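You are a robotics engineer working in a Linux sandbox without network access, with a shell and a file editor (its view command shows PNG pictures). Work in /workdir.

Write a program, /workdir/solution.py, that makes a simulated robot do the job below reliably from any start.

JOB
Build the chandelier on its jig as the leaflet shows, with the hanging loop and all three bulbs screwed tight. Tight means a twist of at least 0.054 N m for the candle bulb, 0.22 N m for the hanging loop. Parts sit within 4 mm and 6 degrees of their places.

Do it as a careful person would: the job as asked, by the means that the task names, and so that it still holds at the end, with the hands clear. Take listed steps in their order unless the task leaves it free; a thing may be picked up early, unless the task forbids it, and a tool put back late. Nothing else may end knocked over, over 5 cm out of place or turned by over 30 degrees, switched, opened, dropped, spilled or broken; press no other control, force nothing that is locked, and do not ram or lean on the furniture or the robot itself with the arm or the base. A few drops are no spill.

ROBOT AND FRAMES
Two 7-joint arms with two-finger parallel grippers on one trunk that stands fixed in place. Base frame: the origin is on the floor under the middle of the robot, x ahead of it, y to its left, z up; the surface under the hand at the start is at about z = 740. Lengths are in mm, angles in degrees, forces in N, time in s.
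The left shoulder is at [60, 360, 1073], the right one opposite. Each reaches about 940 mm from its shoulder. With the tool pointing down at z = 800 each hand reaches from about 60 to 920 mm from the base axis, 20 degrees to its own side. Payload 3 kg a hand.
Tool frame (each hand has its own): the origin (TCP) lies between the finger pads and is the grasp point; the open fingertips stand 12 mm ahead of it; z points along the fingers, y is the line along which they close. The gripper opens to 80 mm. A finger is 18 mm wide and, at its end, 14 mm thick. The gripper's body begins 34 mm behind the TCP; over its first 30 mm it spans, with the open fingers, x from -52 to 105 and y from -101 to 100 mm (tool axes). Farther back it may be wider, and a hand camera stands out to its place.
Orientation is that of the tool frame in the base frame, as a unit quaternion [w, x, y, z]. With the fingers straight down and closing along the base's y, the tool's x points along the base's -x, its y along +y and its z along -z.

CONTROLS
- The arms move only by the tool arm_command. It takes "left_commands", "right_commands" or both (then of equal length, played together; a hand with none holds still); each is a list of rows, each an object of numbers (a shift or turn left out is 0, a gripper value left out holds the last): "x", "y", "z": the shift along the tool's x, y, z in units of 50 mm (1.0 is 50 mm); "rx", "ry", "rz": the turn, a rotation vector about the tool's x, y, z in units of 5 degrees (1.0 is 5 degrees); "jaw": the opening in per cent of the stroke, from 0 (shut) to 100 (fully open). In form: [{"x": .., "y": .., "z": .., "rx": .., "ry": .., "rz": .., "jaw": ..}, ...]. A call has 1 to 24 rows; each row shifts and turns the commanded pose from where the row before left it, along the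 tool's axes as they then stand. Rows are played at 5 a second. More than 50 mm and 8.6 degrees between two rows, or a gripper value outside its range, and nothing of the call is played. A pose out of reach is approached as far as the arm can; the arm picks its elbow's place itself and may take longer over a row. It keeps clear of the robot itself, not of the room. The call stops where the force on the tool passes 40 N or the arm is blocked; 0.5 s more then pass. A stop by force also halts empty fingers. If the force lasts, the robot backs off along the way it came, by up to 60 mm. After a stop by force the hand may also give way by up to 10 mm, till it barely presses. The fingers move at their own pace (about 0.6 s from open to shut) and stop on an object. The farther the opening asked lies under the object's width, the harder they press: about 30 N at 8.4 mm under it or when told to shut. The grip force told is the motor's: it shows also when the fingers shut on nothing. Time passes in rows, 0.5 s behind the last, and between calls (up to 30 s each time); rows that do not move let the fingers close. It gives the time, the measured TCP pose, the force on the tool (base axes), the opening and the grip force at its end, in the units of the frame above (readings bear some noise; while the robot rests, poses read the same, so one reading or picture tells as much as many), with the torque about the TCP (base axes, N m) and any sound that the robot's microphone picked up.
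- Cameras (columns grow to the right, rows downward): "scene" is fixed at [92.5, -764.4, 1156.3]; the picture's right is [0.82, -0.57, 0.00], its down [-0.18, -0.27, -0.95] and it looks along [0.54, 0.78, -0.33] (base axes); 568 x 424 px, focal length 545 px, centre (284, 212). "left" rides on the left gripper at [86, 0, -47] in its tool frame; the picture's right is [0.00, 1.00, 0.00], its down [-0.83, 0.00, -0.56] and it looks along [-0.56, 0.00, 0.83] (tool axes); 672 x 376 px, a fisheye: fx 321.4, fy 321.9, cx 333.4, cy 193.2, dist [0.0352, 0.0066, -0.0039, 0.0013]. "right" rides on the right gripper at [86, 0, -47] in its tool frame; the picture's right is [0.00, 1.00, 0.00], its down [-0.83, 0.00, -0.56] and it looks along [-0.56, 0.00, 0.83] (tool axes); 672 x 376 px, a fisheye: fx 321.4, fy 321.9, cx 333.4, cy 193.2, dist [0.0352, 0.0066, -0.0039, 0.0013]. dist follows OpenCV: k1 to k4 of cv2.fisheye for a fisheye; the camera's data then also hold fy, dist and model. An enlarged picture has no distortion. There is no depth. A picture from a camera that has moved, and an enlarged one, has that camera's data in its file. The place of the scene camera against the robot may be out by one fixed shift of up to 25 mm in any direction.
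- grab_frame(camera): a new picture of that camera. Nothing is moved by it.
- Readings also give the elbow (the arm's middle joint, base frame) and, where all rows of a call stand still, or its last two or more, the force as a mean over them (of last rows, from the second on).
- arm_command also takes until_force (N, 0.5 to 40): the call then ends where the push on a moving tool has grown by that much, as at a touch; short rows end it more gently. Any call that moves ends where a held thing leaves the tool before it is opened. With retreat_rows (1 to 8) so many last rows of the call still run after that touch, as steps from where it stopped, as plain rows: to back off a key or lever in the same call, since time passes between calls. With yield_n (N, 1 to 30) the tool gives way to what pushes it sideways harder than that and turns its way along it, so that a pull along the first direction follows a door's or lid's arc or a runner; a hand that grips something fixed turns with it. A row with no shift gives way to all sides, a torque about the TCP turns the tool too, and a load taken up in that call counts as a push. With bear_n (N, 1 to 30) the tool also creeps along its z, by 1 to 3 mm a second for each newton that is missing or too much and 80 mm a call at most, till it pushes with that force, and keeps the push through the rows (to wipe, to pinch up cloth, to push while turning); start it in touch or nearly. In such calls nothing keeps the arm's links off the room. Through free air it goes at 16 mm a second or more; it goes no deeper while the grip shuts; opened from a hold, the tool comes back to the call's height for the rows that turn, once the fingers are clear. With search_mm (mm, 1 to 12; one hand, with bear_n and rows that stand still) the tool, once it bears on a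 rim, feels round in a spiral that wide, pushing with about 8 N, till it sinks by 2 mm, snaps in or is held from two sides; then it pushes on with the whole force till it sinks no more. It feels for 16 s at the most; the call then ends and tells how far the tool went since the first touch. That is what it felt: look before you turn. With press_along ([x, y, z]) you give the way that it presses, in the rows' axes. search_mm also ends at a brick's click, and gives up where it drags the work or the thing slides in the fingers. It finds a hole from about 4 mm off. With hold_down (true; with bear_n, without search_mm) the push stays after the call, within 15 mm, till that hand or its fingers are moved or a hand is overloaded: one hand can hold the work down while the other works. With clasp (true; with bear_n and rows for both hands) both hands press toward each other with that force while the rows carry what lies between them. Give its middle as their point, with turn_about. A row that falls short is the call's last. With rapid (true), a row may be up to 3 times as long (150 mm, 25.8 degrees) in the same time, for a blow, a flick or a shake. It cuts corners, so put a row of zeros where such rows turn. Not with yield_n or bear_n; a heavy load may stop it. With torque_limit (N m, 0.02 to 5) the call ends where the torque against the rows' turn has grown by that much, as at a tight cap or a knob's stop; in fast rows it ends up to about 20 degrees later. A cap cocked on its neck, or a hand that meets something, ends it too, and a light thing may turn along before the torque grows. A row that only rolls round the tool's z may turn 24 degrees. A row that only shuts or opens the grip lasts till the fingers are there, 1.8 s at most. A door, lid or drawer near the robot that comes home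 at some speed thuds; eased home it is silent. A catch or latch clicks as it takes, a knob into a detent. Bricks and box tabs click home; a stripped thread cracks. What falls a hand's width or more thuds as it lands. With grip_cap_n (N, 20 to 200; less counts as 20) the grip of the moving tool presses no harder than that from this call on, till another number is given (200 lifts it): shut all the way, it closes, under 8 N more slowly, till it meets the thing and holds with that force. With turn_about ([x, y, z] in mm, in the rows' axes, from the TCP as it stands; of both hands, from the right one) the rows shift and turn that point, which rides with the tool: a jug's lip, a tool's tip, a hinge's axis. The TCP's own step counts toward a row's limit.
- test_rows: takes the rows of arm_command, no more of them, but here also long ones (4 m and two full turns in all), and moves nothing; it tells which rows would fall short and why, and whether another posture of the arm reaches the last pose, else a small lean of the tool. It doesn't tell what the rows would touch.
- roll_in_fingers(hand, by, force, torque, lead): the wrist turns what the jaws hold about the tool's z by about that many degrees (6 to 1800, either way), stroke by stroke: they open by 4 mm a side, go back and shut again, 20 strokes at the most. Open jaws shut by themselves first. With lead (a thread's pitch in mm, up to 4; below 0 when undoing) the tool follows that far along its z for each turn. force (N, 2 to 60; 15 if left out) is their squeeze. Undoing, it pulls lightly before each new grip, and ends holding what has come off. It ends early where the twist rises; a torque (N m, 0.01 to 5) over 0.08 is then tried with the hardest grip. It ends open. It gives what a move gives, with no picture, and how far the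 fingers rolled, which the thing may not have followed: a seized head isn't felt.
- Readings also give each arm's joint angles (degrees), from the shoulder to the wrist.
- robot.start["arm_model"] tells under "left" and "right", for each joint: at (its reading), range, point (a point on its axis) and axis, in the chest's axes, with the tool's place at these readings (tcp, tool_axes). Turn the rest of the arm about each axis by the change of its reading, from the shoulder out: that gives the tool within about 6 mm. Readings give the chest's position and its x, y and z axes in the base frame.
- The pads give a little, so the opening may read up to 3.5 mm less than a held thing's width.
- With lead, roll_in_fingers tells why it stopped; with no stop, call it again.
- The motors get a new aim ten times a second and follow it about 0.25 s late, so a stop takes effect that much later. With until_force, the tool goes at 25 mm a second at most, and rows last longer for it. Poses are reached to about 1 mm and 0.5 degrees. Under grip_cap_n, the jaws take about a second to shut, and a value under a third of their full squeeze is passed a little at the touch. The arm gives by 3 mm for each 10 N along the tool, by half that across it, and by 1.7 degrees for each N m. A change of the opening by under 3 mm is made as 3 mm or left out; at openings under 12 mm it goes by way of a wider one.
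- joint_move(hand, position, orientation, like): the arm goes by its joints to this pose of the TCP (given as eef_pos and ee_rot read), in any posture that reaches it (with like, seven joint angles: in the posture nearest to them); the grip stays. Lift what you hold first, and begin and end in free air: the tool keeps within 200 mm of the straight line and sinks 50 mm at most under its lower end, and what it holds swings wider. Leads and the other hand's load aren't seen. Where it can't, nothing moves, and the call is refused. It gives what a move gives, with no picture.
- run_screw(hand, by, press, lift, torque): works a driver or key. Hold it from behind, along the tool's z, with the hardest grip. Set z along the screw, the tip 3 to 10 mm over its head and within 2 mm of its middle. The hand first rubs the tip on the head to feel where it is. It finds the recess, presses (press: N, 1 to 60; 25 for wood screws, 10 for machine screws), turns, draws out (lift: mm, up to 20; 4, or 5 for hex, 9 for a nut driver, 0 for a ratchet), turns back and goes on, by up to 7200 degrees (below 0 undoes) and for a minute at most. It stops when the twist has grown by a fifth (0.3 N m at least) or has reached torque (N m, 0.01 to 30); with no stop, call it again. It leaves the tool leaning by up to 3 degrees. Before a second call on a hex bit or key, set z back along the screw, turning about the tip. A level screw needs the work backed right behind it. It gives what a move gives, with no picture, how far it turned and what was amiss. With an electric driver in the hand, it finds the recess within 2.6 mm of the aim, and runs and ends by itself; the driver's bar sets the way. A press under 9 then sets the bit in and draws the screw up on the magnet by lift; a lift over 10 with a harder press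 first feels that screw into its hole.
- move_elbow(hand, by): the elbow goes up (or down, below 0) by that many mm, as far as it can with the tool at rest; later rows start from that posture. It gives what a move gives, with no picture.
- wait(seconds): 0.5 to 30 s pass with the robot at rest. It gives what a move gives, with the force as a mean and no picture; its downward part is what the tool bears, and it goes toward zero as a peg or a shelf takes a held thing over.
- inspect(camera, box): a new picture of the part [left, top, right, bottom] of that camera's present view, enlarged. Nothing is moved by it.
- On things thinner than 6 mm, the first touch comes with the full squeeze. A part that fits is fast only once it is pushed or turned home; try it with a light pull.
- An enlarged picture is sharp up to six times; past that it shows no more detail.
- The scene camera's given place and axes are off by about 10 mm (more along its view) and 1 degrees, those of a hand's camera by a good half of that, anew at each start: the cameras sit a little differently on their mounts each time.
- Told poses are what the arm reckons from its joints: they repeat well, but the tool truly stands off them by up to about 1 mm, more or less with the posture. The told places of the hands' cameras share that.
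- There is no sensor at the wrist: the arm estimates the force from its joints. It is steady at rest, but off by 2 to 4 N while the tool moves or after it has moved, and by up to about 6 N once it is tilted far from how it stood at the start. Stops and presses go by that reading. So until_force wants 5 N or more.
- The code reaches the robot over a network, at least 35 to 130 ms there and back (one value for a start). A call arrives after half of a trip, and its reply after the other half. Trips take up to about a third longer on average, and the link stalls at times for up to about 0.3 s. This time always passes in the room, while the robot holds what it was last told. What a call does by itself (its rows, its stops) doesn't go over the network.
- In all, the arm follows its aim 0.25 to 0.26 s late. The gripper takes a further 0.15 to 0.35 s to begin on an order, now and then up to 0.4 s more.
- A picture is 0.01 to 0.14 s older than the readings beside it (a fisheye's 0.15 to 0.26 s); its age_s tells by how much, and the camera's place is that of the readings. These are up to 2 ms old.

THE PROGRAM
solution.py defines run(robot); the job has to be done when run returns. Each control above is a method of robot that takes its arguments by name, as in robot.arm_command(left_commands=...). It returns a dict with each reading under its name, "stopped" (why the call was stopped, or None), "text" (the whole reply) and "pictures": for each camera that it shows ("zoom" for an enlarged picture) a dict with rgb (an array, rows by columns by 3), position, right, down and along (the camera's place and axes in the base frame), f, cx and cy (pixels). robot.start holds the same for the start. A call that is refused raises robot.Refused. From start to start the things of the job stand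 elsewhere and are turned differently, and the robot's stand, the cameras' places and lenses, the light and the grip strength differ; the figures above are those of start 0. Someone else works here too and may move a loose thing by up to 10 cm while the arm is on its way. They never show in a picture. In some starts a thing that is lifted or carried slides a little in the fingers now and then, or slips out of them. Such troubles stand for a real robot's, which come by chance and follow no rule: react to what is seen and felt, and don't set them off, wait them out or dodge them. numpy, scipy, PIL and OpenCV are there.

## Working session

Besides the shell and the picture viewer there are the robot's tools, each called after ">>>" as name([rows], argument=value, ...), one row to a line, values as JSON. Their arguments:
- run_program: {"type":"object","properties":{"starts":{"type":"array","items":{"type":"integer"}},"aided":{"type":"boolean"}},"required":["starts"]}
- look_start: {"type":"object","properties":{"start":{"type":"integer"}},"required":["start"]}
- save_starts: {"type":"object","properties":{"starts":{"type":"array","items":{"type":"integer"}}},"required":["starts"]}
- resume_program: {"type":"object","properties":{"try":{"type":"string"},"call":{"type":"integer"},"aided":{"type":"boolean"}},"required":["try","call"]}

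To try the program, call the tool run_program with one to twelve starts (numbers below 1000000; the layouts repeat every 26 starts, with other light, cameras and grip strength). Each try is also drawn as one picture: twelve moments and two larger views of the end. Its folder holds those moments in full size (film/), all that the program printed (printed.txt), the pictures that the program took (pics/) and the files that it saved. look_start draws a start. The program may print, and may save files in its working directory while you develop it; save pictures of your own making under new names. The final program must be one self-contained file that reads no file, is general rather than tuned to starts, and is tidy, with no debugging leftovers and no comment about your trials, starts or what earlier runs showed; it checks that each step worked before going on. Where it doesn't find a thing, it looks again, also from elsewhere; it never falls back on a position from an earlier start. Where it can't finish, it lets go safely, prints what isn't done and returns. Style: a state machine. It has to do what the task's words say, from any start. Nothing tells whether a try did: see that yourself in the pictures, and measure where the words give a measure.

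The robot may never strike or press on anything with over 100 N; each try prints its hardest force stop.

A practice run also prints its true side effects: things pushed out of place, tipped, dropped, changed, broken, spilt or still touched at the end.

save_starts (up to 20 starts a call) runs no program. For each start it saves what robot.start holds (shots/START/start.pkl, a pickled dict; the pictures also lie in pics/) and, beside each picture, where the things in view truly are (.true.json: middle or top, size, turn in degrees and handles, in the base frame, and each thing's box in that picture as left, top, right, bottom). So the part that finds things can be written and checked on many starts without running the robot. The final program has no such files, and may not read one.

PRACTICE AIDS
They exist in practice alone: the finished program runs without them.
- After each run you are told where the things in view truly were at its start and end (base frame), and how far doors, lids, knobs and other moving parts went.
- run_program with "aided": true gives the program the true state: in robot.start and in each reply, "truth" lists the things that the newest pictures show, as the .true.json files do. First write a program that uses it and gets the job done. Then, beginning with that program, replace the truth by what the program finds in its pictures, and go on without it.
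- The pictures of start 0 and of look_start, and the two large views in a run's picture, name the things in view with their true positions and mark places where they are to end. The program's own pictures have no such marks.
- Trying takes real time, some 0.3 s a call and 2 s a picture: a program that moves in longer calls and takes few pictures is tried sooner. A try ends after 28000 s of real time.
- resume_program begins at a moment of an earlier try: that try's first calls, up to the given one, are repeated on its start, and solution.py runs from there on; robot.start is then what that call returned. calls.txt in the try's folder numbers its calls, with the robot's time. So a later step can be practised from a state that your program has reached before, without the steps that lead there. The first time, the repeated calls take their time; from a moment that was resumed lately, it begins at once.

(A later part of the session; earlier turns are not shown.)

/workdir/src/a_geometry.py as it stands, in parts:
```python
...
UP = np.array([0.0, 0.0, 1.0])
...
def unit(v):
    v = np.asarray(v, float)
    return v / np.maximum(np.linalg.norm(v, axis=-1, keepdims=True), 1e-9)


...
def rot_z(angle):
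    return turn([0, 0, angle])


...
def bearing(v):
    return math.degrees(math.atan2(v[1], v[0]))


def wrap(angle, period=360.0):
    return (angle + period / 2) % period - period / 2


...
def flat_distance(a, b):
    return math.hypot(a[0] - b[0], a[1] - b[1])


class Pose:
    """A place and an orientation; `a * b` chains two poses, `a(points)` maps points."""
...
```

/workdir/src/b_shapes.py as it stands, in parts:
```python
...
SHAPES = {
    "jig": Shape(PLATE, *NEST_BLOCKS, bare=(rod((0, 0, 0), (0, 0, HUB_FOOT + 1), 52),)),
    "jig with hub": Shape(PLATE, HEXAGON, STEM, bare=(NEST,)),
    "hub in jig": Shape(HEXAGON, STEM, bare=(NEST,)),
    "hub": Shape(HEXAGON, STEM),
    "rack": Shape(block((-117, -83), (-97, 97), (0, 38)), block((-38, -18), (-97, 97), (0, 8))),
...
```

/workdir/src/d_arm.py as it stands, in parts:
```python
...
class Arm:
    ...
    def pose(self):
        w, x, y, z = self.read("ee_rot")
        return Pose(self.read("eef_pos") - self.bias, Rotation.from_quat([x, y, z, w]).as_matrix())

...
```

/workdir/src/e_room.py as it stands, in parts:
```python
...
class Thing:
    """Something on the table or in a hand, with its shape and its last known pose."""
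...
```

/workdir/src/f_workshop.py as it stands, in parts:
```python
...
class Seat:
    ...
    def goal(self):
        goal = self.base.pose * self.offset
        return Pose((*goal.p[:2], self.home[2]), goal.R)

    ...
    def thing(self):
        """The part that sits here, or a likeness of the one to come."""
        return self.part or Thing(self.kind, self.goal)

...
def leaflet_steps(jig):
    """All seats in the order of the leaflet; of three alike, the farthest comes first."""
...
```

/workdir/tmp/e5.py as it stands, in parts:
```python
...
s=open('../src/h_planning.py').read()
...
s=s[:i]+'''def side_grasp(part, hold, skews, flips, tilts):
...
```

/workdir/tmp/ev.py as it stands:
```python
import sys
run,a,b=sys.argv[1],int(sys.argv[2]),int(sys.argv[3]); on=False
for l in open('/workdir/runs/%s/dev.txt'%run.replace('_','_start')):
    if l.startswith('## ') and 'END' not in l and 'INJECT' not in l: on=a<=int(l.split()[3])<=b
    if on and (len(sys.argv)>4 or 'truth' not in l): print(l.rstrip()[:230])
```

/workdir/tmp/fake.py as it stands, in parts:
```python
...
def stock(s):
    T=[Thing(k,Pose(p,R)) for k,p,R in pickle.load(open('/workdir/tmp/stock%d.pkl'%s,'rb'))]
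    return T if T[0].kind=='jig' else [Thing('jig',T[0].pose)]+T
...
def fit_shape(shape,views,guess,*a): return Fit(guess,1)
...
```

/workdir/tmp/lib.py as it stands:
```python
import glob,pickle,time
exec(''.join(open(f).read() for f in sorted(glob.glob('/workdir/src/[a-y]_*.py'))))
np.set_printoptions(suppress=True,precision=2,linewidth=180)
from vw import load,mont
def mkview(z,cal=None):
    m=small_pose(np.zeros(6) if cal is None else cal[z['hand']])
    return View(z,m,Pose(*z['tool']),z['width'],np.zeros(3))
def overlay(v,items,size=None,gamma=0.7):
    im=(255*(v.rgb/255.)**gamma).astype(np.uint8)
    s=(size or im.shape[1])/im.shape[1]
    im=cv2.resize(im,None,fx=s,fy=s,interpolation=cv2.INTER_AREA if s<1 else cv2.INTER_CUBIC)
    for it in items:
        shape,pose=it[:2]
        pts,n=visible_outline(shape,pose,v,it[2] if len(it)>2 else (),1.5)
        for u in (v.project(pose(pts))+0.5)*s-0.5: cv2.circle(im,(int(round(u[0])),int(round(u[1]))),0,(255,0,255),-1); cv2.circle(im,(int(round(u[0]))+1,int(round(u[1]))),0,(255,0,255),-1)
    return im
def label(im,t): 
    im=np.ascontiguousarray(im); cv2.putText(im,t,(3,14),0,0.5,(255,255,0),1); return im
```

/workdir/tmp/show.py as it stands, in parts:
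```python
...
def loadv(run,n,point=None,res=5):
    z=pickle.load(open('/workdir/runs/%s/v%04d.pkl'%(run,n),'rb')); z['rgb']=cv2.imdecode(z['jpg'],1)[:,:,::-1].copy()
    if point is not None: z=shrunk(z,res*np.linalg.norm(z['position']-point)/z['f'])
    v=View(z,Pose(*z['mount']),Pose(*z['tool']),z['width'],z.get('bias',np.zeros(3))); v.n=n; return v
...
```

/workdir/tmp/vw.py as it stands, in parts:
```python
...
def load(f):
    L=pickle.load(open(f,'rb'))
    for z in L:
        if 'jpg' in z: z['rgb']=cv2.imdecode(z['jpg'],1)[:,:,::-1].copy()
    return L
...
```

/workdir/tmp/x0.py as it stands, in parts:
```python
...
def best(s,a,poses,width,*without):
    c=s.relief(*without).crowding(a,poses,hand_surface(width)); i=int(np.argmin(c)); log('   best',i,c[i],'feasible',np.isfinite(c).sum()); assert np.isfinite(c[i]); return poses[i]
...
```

View /workdir/tmp/a.png

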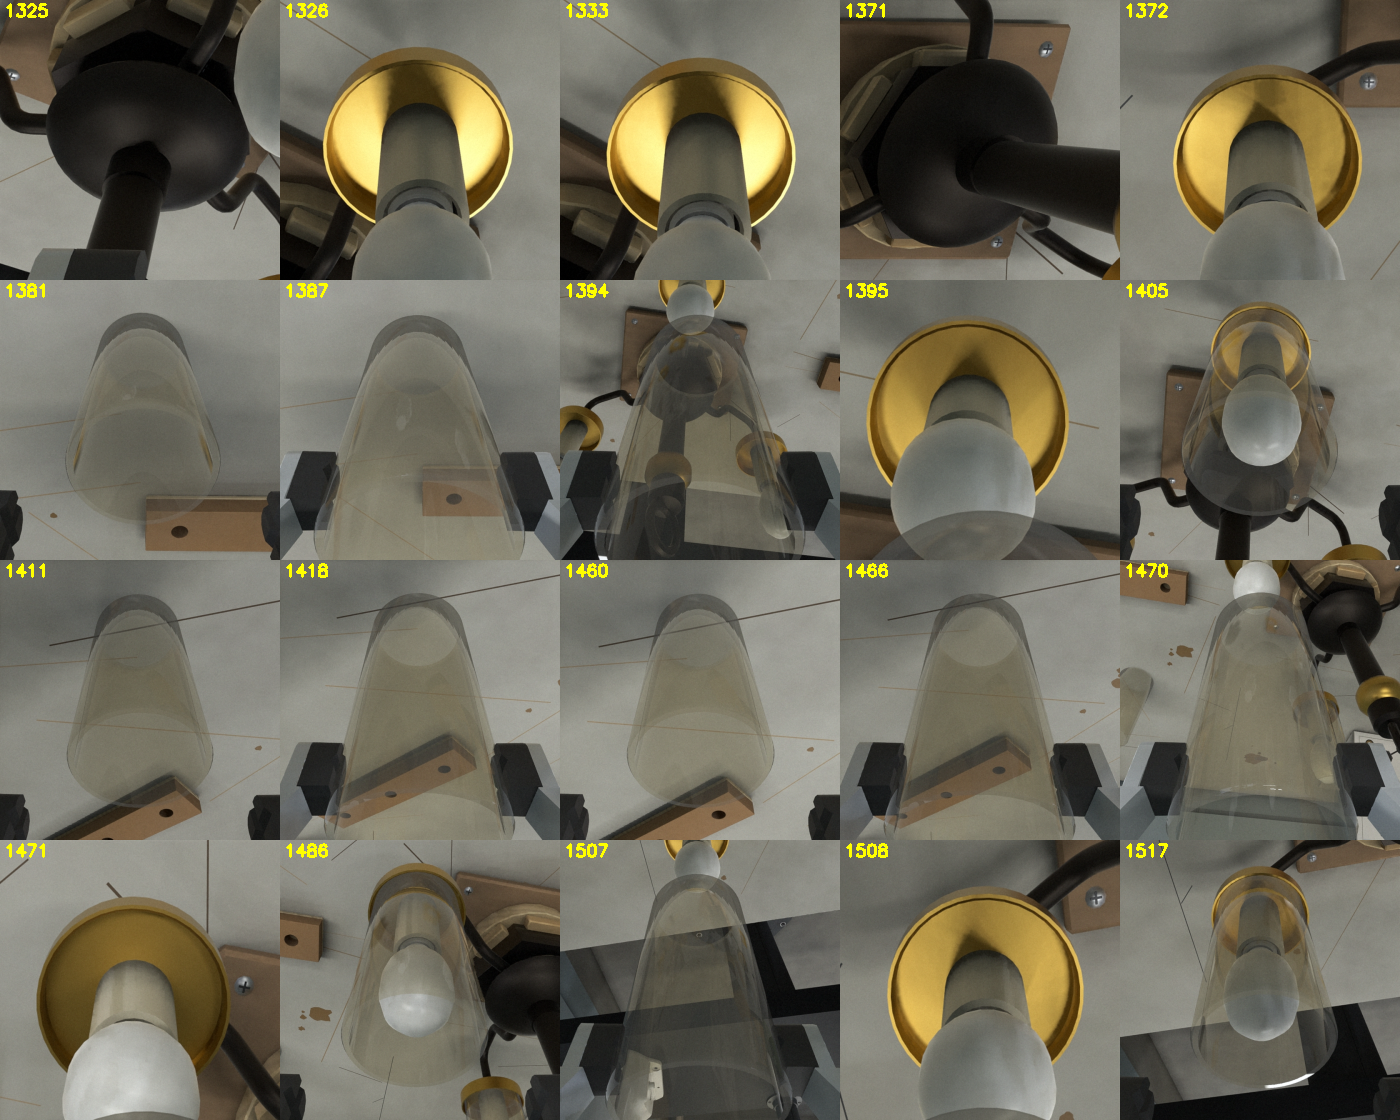

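```bash
cd /workdir/tmp; cat > t41.py <<'EOF'
from show import *
import glob,sys
for d in sorted(sum((glob.glob('/workdir/runs/%s*'%a) for a in sys.argv[1:]),[])):
    run=d.split('/')[-1]
    st=[(l.split()[1],int(l.split()[3]),(l.split()+[''])[6]) for l in open(d+'/dev.txt') if l.startswith('## ') and 'END' not in l]
    jig=pickle.load(open(d+'/stock.pkl','rb'))[0][1]; J=np.r_[np.round(jig[:2]/10)*10,740]
    ph={}
    for f in sorted(glob.glob(d+'/v*.pkl')):
        n=int(f[-8:-4]); past=[x for x in st if x[1]<n]
        if not past: continue
        sc=[k for i,(s,c,k) in enumerate(past[:-1]) if s=='screw' and past[i+1][0] in('plan','true_up')]
        key='%d'%len(sc)
        if any(s=='true_up' for s,c,k in past): key='T' if past[-1][0]=='true_up' else 'S'
        if past[-1][0]=='screw' or key=='T' or (key=='0' and past[-1][2] in('','arm')): continue
        t=pickle.load(open(f,'rb'))['truth'] or []; t=t['things'] if isinstance(t,dict) else t
        for x in t:
            c=np.array(x['centre'])-J; r=np.hypot(*c[:2]); nm=x['name'].split()[-1]
            if (nm=='arm' and abs(r-77)<5) or (nm in('cup','sleeve') and abs(r-124)<6 and c[2]<110 and c[2]>80):
                ang=round(bearing(c)/120)*120
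                if abs(bearing(c)-ang)<5: ph.setdefault(key,{}).setdefault(ang,[]).append((bearing(c)-ang) if nm!='arm' or key in'01' else np.nan)
    print(run[-3:],' | '.join(k+': '+' '.join('%+.1f'%np.nanmean(v.get(a,[np.nan])) for a in(0,120,-120)) for k,v in ph.items()))
EOF
python3 t41.py 046 048 2>/dev/null
```

```text
104 0: +0.0 +0.2 -0.2 | 1: -1.6 -1.9 -1.5 | 2: -3.0 -2.0 -1.4 | 3: -1.8 -2.4 -1.8 | S: +0.8 -0.8 -0.7
106 0: +0.0 -0.2 -0.2 | 1: -1.2 -1.0 -1.0 | 2: -0.9 -0.7 -0.5 | 3: -0.9 -0.8 -1.8 | S: -0.4 -0.9 -0.1
109 0: +0.3 -0.2 -0.2 | 1: -1.3 -1.1 -1.1 | 2: -2.3 -1.6 -1.6 | 3: -1.4 -1.8 -1.1 | S: -0.2 -0.5 -0.7
114 0: +0.0 +0.1 -0.2 | 1: -1.3 -1.5 -1.6 | 2: -2.8 -1.3 -1.8 | 3: -1.6 -0.9 -1.6 | S: +1.5 +0.1 +1.8
119 0: +0.0 +0.2 -0.2 | 1: -1.4 -1.9 -1.2 | 2: -1.8 -1.7 -1.2 | 3: -1.6 -2.8 -1.2 | S: +0.5 +0.0 -0.6
122 0: +0.0 -0.8 -0.2 | 1: -1.4 -1.9 -1.3 | 2: -2.3 -2.0 -1.8 | 3: -1.8 -2.8 -1.8 | S: +1.0 +1.1 +0.3
123 0: +0.7 -0.0 +0.4 | 1: -1.0 -1.3 -0.9 | 2: -2.1 -1.0 -0.8 | 3: -1.8 -2.7 -1.2 | S: +1.2 +0.4 +1.1
127 0: +0.0 -0.2 -0.2 | 1: -1.7 -1.6 -1.2 | 2: -2.3 -1.4 -1.3 | 3: -2.3 -2.8 -1.0 | S: -0.5 -0.3 -0.4
214 0: +0.0 -0.2 -0.2 | 1: -0.3 -1.4 -1.5 | 2: -1.9 -0.9 -1.1 | 3: -1.8 -1.1 -0.7 | S: +0.9 +0.7 +1.0
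216 0: +0.0 -0.2 -0.2 | 1: -1.3 -1.6 -1.2 | 2: -2.6 -1.8 -1.2 | 3: -1.2 -2.2 -1.0 | S: +1.0 +0.2 -0.7
220 0: +0.0 +0.2 +0.4 | 1: -0.7 -0.5 -0.1 | 2: -2.1 -1.2 -0.8 | 3: -1.9 -2.6 -1.0 | S: +0.2 +0.4 -0.2
```

```bash
cd /workdir/tmp; cat show.py | head -40; cat > t42.py <<'EOF'
from show import *
import glob,sys
for d in sorted(sum((glob.glob('/workdir/runs/%s*'%a) for a in sys.argv[1:]),[])):
    run=d.split('/')[-1]
    st=[(l.split()[1],int(l.split()[3]),(l.split()+[''])[6]) for l in open(d+'/dev.txt') if l.startswith('## ') and 'END' not in l]
    k,p,R=pickle.load(open(d+'/stock.pkl','rb'))[0]; jig=Pose(p,R); J=Pose(np.r_[np.round(p[:2]/10)*10,740],rot_z(round(bearing(R[:,0])/60)*60))
    a=[c for s,c,k in st if s=='true_up'][0]
    F=pickle.load(open(d+'/fits.pkl','rb')); out=[]
    seats=leaflet_steps(Thing('jig',jig))
    others=[(s.thing.shape,s.thing.pose) for s in seats[1:-3]]
    for name,ns,g,(cp,cR),score in F:
        if name=='cover' and ns[0]>a:
            v=loadv(run,ns[0]); g=Pose((*cp[:2],740),jig.R)
            f=fit_shape(SHAPES['hub in jig'],[v],g,[1,1,0.5,0.2,0.2,2],None,others,0)
            out.append('%d: %+.1f (%.2f)'%(ns[0],wrap(bearing(f.pose.R[:,0]),60),f.score))
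    print(run[-3:],'jig yaw %.2f'%wrap(bearing(R[:,0]),60),'  '.join(out))
EOF
python3 t42.py 046 048; python3 ev.py 048_216 1000 1500 | grep "^##" | head -20
```

```text
import sys
from lib import *
def shrunk(data,scale):
    if scale>=1: return data
    rgb=cv2.resize(data['rgb'],None,fx=scale,fy=scale,interpolation=cv2.INTER_AREA)
    return dict(data,rgb=rgb,f=data['f']*scale,cx=(data['cx']+.5)*scale-.5,cy=(data['cy']+.5)*scale-.5)
def loadv(run,n,point=None,res=5):
    z=pickle.load(open('/workdir/runs/%s/v%04d.pkl'%(run,n),'rb')); z['rgb']=cv2.imdecode(z['jpg'],1)[:,:,::-1].copy()
    if point is not None: z=shrunk(z,res*np.linalg.norm(z['position']-point)/z['f'])
    v=View(z,Pose(*z['mount']),Pose(*z['tool']),z['width'],z.get('bias',np.zeros(3))); v.n=n; return v
def show(run,ns,cols=3,size=500,out='/workdir/tmp/a.png',fit=True):
    try: F=pickle.load(open('/workdir/runs/%s/fits.pkl'%run,'rb'))
    except Exception: F=[]
    ims=[]
    for n in ns:
        v=loadv(run,n)
        items={}
        for f in F:
            if n in f[1] and f[0] in SHAPES and fit: items[(f[0],tuple((f[3][0]/15).round()))]=(SHAPES[f[0]],Pose(*f[3]))
        s=size*v.rgb.shape[1]/max(v.rgb.shape[:2])
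        ims.append(label(overlay(v,list(items.values()),s),str(n)))
    mont(ims,cols,out)
if __name__=='__main__':
    a=sys.argv
    show(a[1],[int(x) for x in a[4:] if x!='-'],int(a[2]),int(a[3]),fit='-' not in a)
104 jig yaw -0.03 1214: -0.4 (0.75)  1227: +0.2 (0.83)  1248: -0.5 (0.69)
106 jig yaw 0.06 1247: -1.3 (0.63)  1261: -0.1 (0.79)  1275: -0.6 (0.86)
109 jig yaw -0.09 1364: +0.4 (0.74)  1386: -0.2 (0.71)  1400: -0.1 (0.71)
114 jig yaw 0.01 1433: -1.5 (0.86)  1447: -0.9 (0.87)  1462: -0.2 (0.81)
119 jig yaw -0.02 1224: -0.6 (0.76)  1253: -0.2 (0.74)  1266: -0.4 (0.55)
122 jig yaw -0.01 1224: -0.2 (0.72)  1248: -1.0 (0.56)  1262: -0.1 (0.73)
123 jig yaw -0.14 1360: -0.5 (0.73)  1373: +0.1 (0.79)  1380: -0.2 (0.76)
127 jig yaw -0.07 1248: -0.2 (0.91)  1270: +0.3 (0.80)  1284: +0.1 (0.68)
214 jig yaw 0.10 1290: -0.7 (0.84)  1323: -0.0 (0.56)  1351: -0.9 (0.75)
216 jig yaw -0.04 1497: -1.1 (0.90)  1511: -0.8 (0.76)  1531: -0.1 (0.81)
220 jig yaw -0.07 1277: +0.0 (0.63)  1299: -0.1 (0.77)  1313: -0.1 (0.93)
## screw call 1001 t 1563.8 bulb
## plan call 1348 t 1964.9 bulb
## fetch call 1348 t 1964.9 bulb
## put_aside call 1367 t 1994.4 bulb
## plan call 1378 t 2009.8 bulb
## fetch call 1378 t 2009.8 bulb
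## hand_over call 1392 t 2028.3 bulb
## insert call 1411 t 2055.2 bulb
## screw call 1427 t 2076.6 bulb
## true_up call 1492 t 2201.6 bulb
```

```bash
cd /workdir/tmp; cat > t43.py <<'EOF'
from show import *
import glob,sys
np.set_printoptions(suppress=True,precision=2,linewidth=200)
E={}
for d in sorted(sum((glob.glob('/workdir/runs/%s*'%a) for a in sys.argv[1:]),[])):
    run=d.split('/')[-1]
    st=[(l.split()[1],int(l.split()[3]),(l.split()+[''])[6]) for l in open(d+'/dev.txt') if l.startswith('## ') and 'END' not in l]
    k,p,R=pickle.load(open(d+'/stock.pkl','rb'))[0]; jig=Pose(p,R); J=np.r_[np.round(p[:2]/10)*10,740]; je=(p-J)[:2]
    F=pickle.load(open(d+'/fits.pkl','rb')); best={}
    seats=leaflet_steps(Thing('jig',jig))
    for name,ns,g,(cp,cR),score in F:
        if name=='shade' and cp[2]<830 and cp[2]>810 and abs(np.hypot(*(cp-J)[:2])-124)<8 and (ns[0] not in best or score>best[ns[0]][-1]): best[ns[0]]=(cp,cR,score)
    for n,(cp,cR,score) in best.items():
        z=pickle.load(open(d+'/v%04d.pkl'%n,'rb')); t=z['truth'] or []; t=t['things'] if isinstance(t,dict) else t
        T=[np.array(x['centre']) for x in t if 'shade' in x['name'] and np.hypot(*(np.array(x['centre'])-cp)[:2])<10]
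        if not T: continue
        v=loadv(run,n); look=unit((cp-v.pose.p)*(1,1,0))[:2]; lat=np.array([-look[1],look[0]])
        others=[(s.thing.shape,s.thing.pose) for s in seats[:-3]]
        mid=Pose(cp,cR)(UP*55); res={'asis':mid}
        g=Pose((*mid[:2],821))
        for nm,sp in {'up':[2,2,0.6,0.3,0.3,0],'up0':[2,2,0.1,0.05,0.05,0],'z':[2,2,0.3,1,1,0]}.items():
            res[nm]=fit_shape(SHAPES['shade'],[v],g,sp,Pose(g(UP*55)),others,4).pose(UP*55)
        row=''
        for nm,m in res.items():
            e=(m-T[0])[:2]-je; E.setdefault(nm,[]).append((e@look,e@lat)); row+='  %s %+.1f %+.1f'%(nm,e@look,e@lat)
        print(run[-3:],n,'%.2f'%score,row)
for nm,e in E.items(): print(nm,len(e),'mean',np.mean(e,0),'sd',np.std(e,0))
EOF
python3 t43.py 045 046 048
```

```text
107 1368 0.71   asis -0.2 +0.2  up -0.3 +0.2  up0 -0.9 -0.0  z -0.4 +0.2
107 1396 0.72   asis -1.5 -0.1  up -1.5 -0.2  up0 -1.8 -0.1  z -1.6 -0.1
107 1428 0.70   asis -0.4 +0.6  up -0.1 +0.6  up0 +1.4 +1.0  z +0.7 +0.9
118 1311 0.71   asis -1.1 -0.2  up -0.9 -0.3  up0 -1.2 -0.3  z -1.0 -0.2
118 1341 0.73   asis -0.9 -1.4  up -0.9 -1.4  up0 -1.1 -1.4  z -0.9 -1.4
118 1376 0.67   asis -0.5 -1.0  up -0.2 -1.0  up0 -0.3 -1.0  z -0.2 -0.9
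121 1278 0.73   asis -1.5 -0.6  up -1.7 -0.6  up0 -1.8 -0.6  z -1.6 -0.6
121 1305 0.74   asis +0.2 +0.1  up +0.2 +0.1  up0 -0.3 +0.2  z +0.2 +0.1
121 1338 0.72   asis -1.3 -0.4  up -1.2 -0.4  up0 -1.5 -0.4  z -1.2 -0.3
t85 1512 0.58   asis -1.3 -0.1  up -1.9 -0.3  up0 -1.8 -0.0  z -2.0 -0.3
t85 1543 0.64   asis -1.0 -0.6  up -1.1 -0.6  up0 -1.8 -0.5  z -1.2 -0.6
t85 1570 0.71   asis -1.3 +0.1  up -1.3 +0.1  up0 -1.4 +0.1  z -1.3 +0.1
t88 1603 0.70   asis -0.5 -0.2  up -0.6 -0.1  up0 -1.0 +0.0  z -0.6 -0.1
t88 1632 0.69   asis -1.4 +0.1  up -1.7 +0.2  up0 -3.9 -0.5  z -1.4 +0.1
t88 1666 0.73   asis +0.1 +0.9  up -0.0 +0.9  up0 -1.6 +0.8  z -0.0 +0.9
t99 1365 0.69   asis -1.0 +0.7  up -1.1 +0.7  up0 -1.1 +0.7  z -1.0 +0.7
t99 1399 0.62   asis -0.1 -0.4  up -0.5 -0.4  up0 -0.0 -0.5  z -0.6 -0.4
t99 1436 0.79   asis -0.2 +0.5  up -0.3 +0.6  up0 -0.7 +0.6  z -0.3 +0.6
104 1290 0.73   asis -0.8 +0.8  up -0.7 +0.8  up0 -1.7 +1.1  z -1.0 +0.9
104 1330 0.65   asis -0.3 +0.0  up -0.1 +0.1  up0 -0.2 +0.1  z +0.0 +0.0
104 1362 0.65   asis -1.0 -0.3  up -1.1 -0.3  up0 -1.1 -0.3  z -1.0 -0.3
106 1326 0.61   asis -0.8 +0.0  up -0.7 +0.3  up0 -0.8 +0.3  z -0.8 +0.1
106 1358 0.75   asis -0.4 +0.1  up +0.0 +0.4  up0 -1.9 +0.1  z -0.4 +0.1
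106 1393 0.53   asis -0.5 -0.3  up -3.0 +0.0  up0 -2.0 -0.3  z -2.2 +0.2
109 1437 0.78   asis -0.6 +0.6  up -0.6 +0.6  up0 -0.6 +0.6  z -0.6 +0.6
109 1470 0.74   asis -0.7 +0.3  up -0.6 +0.3  up0 -0.8 +0.3  z -0.6 +0.3
109 1497 0.75   asis -2.0 +0.7  up -2.1 +0.7  up0 -1.8 +0.8  z -2.0 +0.7
114 1500 0.67   asis -0.3 -0.0  up -0.4 +0.1  up0 -0.6 +0.2  z -0.4 +0.0
114 1542 0.58   asis -0.1 -0.9  up -1.8 -1.4  up0 -1.5 -1.4  z -1.5 -1.4
114 1574 0.73   asis -0.5 +1.3  up -0.6 +1.3  up0 -0.6 +1.4  z -0.5 +1.3
119 1303 0.67   asis -0.5 +0.4  up -0.6 +0.4  up0 -1.5 +0.7  z -0.6 +0.4
119 1336 0.68   asis -1.4 +1.3  up -1.0 +1.2  up0 -1.5 +1.3  z -1.4 +1.3
119 1363 0.67   asis -2.0 -0.1  up -2.0 -0.1  up0 -1.6 -0.2  z -2.0 -0.1
122 1306 0.72   asis -1.2 -0.3  up -1.0 -0.2  up0 -1.2 -0.3  z -1.2 -0.3
122 1341 0.58   asis +0.4 +0.2  up +1.1 +0.1  up0 +1.4 +0.4  z +0.7 +0.2
122 1383 0.64   asis -0.9 -0.9  up -0.9 -0.9  up0 -1.0 -0.9  z -0.9 -0.9
123 1428 0.45   asis +3.0 +1.1  up -0.2 +0.1  up0 -0.1 +0.1  z -0.1 +0.0
123 1461 0.71   asis +0.3 -0.0  up +0.7 -0.2  up0 +0.3 -0.3  z +0.2 -0.0
123 1491 0.72   asis -0.8 +1.0  up -0.7 +1.0  up0 -0.6 +1.1  z -0.7 +1.0
127 1318 0.74   asis -0.5 -0.5  up -0.7 -0.5  up0 +0.3 -0.5  z -0.4 -0.5
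127 1350 0.68   asis +0.3 +0.0  up +0.2 +0.1  up0 +1.2 -0.0  z +0.3 +0.1
127 1385 0.75   asis -0.7 -0.7  up -0.7 -0.7  up0 -0.9 -0.7  z -0.7 -0.7
214 1396 0.71   asis -0.8 +0.1  up -0.9 +0.1  up0 -0.8 +0.1  z -0.8 +0.1
214 1431 0.58   asis -0.9 -0.3  up +0.1 -0.5  up0 +0.2 -0.6  z +0.1 -0.6
214 1462 0.71   asis -0.5 +1.0  up -0.5 +1.0  up0 -1.5 +1.2  z -0.6 +1.0
216 1566 0.72   asis +0.1 -0.1  up -0.1 -0.1  up0 -0.6 -0.3  z -0.0 -0.1
216 1602 0.65   asis -1.1 -0.2  up -1.1 -0.3  up0 -1.1 -0.6  z -1.3 -0.2
216 1642 0.64   asis -1.4 +0.3  up -1.3 +0.3  up0 -1.0 +0.5  z -1.2 +0.4
220 1362 0.57   asis +0.2 +0.9  up +0.3 +1.0  up0 +0.4 +1.0  z +0.5 +1.0
220 1391 0.61   asis -0.4 +0.2  up -0.5 +0.2  up0 -0.5 +0.2  z -0.5 +0.2
220 1416 0.76   asis -0.4 -0.8  up -0.4 -0.8  up0 -0.9 -0.7  z -0.4 -0.8
asis 51 mean [-0.61  0.07] sd [0.76 0.6 ]
up 51 mean [-0.72  0.05] sd [0.74 0.61]
up0 51 mean [-0.89  0.05] sd [0.92 0.67]
z 51 mean [-0.72  0.05] sd [0.69 0.62]
```

```bash
cd /workdir/tmp; cat > t44.py <<'EOF'
from show import *
import glob,sys
np.set_printoptions(suppress=True,precision=2,linewidth=200)
E=[]
for d in sorted(sum((glob.glob('/workdir/runs/%s*'%a) for a in sys.argv[1:]),[])):
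    run=d.split('/')[-1]
    st=[(l.split()[1],int(l.split()[3])) for l in open(d+'/dev.txt') if l.startswith('## ') and 'END' not in l]
    i=[k for k,(s,c) in enumerate(st) if s=='true_up'][0]; a,b=st[i][1],st[i+1][1]
    k,p,R=pickle.load(open(d+'/stock.pkl','rb'))[0]; jig=Pose(p,R); J=np.r_[np.round(p[:2]/10)*10,740]; je=p-J
    seats=leaflet_steps(Thing('jig',jig))
    F=pickle.load(open(d+'/fits.pkl','rb')); done=set(); cov=None
    for name,ns,g,(cp,cR),score in F:
        if not(ns and a<ns[0]<=b) or ns[0] in done: continue
        n=ns[0]; done.add(n)
        z=pickle.load(open(d+'/v%04d.pkl'%n,'rb')); t=z['truth'] or []; t=t['things'] if isinstance(t,dict) else t
        if name=='cover': cov=cp-J; continue
        T=[np.array(x['centre']) for x in t if x['name'].split()[-1] in('cup','sleeve') and np.hypot(*(np.array(x['centre'])-cp)[:2])<10]
        if not T or cov is None: continue
        T=np.mean(T,0); v=loadv(run,n); look=unit((cp-v.pose.p)*(1,1,0)); tt=np.cross(UP,unit((cp-J)*(1,1,0)))
        others=[(s.thing.shape,s.thing.pose) for s in seats[:-3] if not(s.kind=='cup' and flat_distance(s.goal.p,cp)<20)]
        f=fit_shape(SHAPES['cup'],[v],Pose((*cp[:2],817.5)),[2,2,0.6,0.3,0.3,0],None,others,4)
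        if f.score<0.45: print('low',run,n,f.score); continue
        e=f.pose.p-T
        E.append(((e-je)@tt,(e-cov)@tt,(e-(je+cov)/2)@tt,(e-je)@look,(e-cov)@look))
E=np.array(E); print(len(E),'t: jig, cover, both | look: jig, cover','mean',E.mean(0),'rms',np.sqrt((E**2).mean(0)),'max',abs(E).max(0))
EOF
python3 t44.py 046 048; grep -n "def hover_over" -A75 ../src/j_screwing.py | head -5; grep -n "class Seat" -B3 ../src/f_workshop.py
```

```text
65 t: jig, cover, both | look: jig, cover mean [ 0.08 -0.03  0.02 -0.15  0.01] rms [0.66 0.7  0.63 0.64 0.8 ] max [1.4  1.58 1.33 2.05 1.96]
117:def hover_over(shop, seat):
118-    """Brings an open hand over a part that stands on its thread; returns that arm."""
119-    scene = Scene(shop, shop.standing(), seat)
120-    choice, arm = min(((scene.seating(arm, top_grip(seat.kind, 0, tilt)), arm)
121-                       for arm, tilt in product(shop.arms, (0, 10))), key=lambda pair: pair[0].cost)
9-FIXTURES = ("jig", "rack", "strip", "leaflet")
10-
11-
12:class Seat:
```

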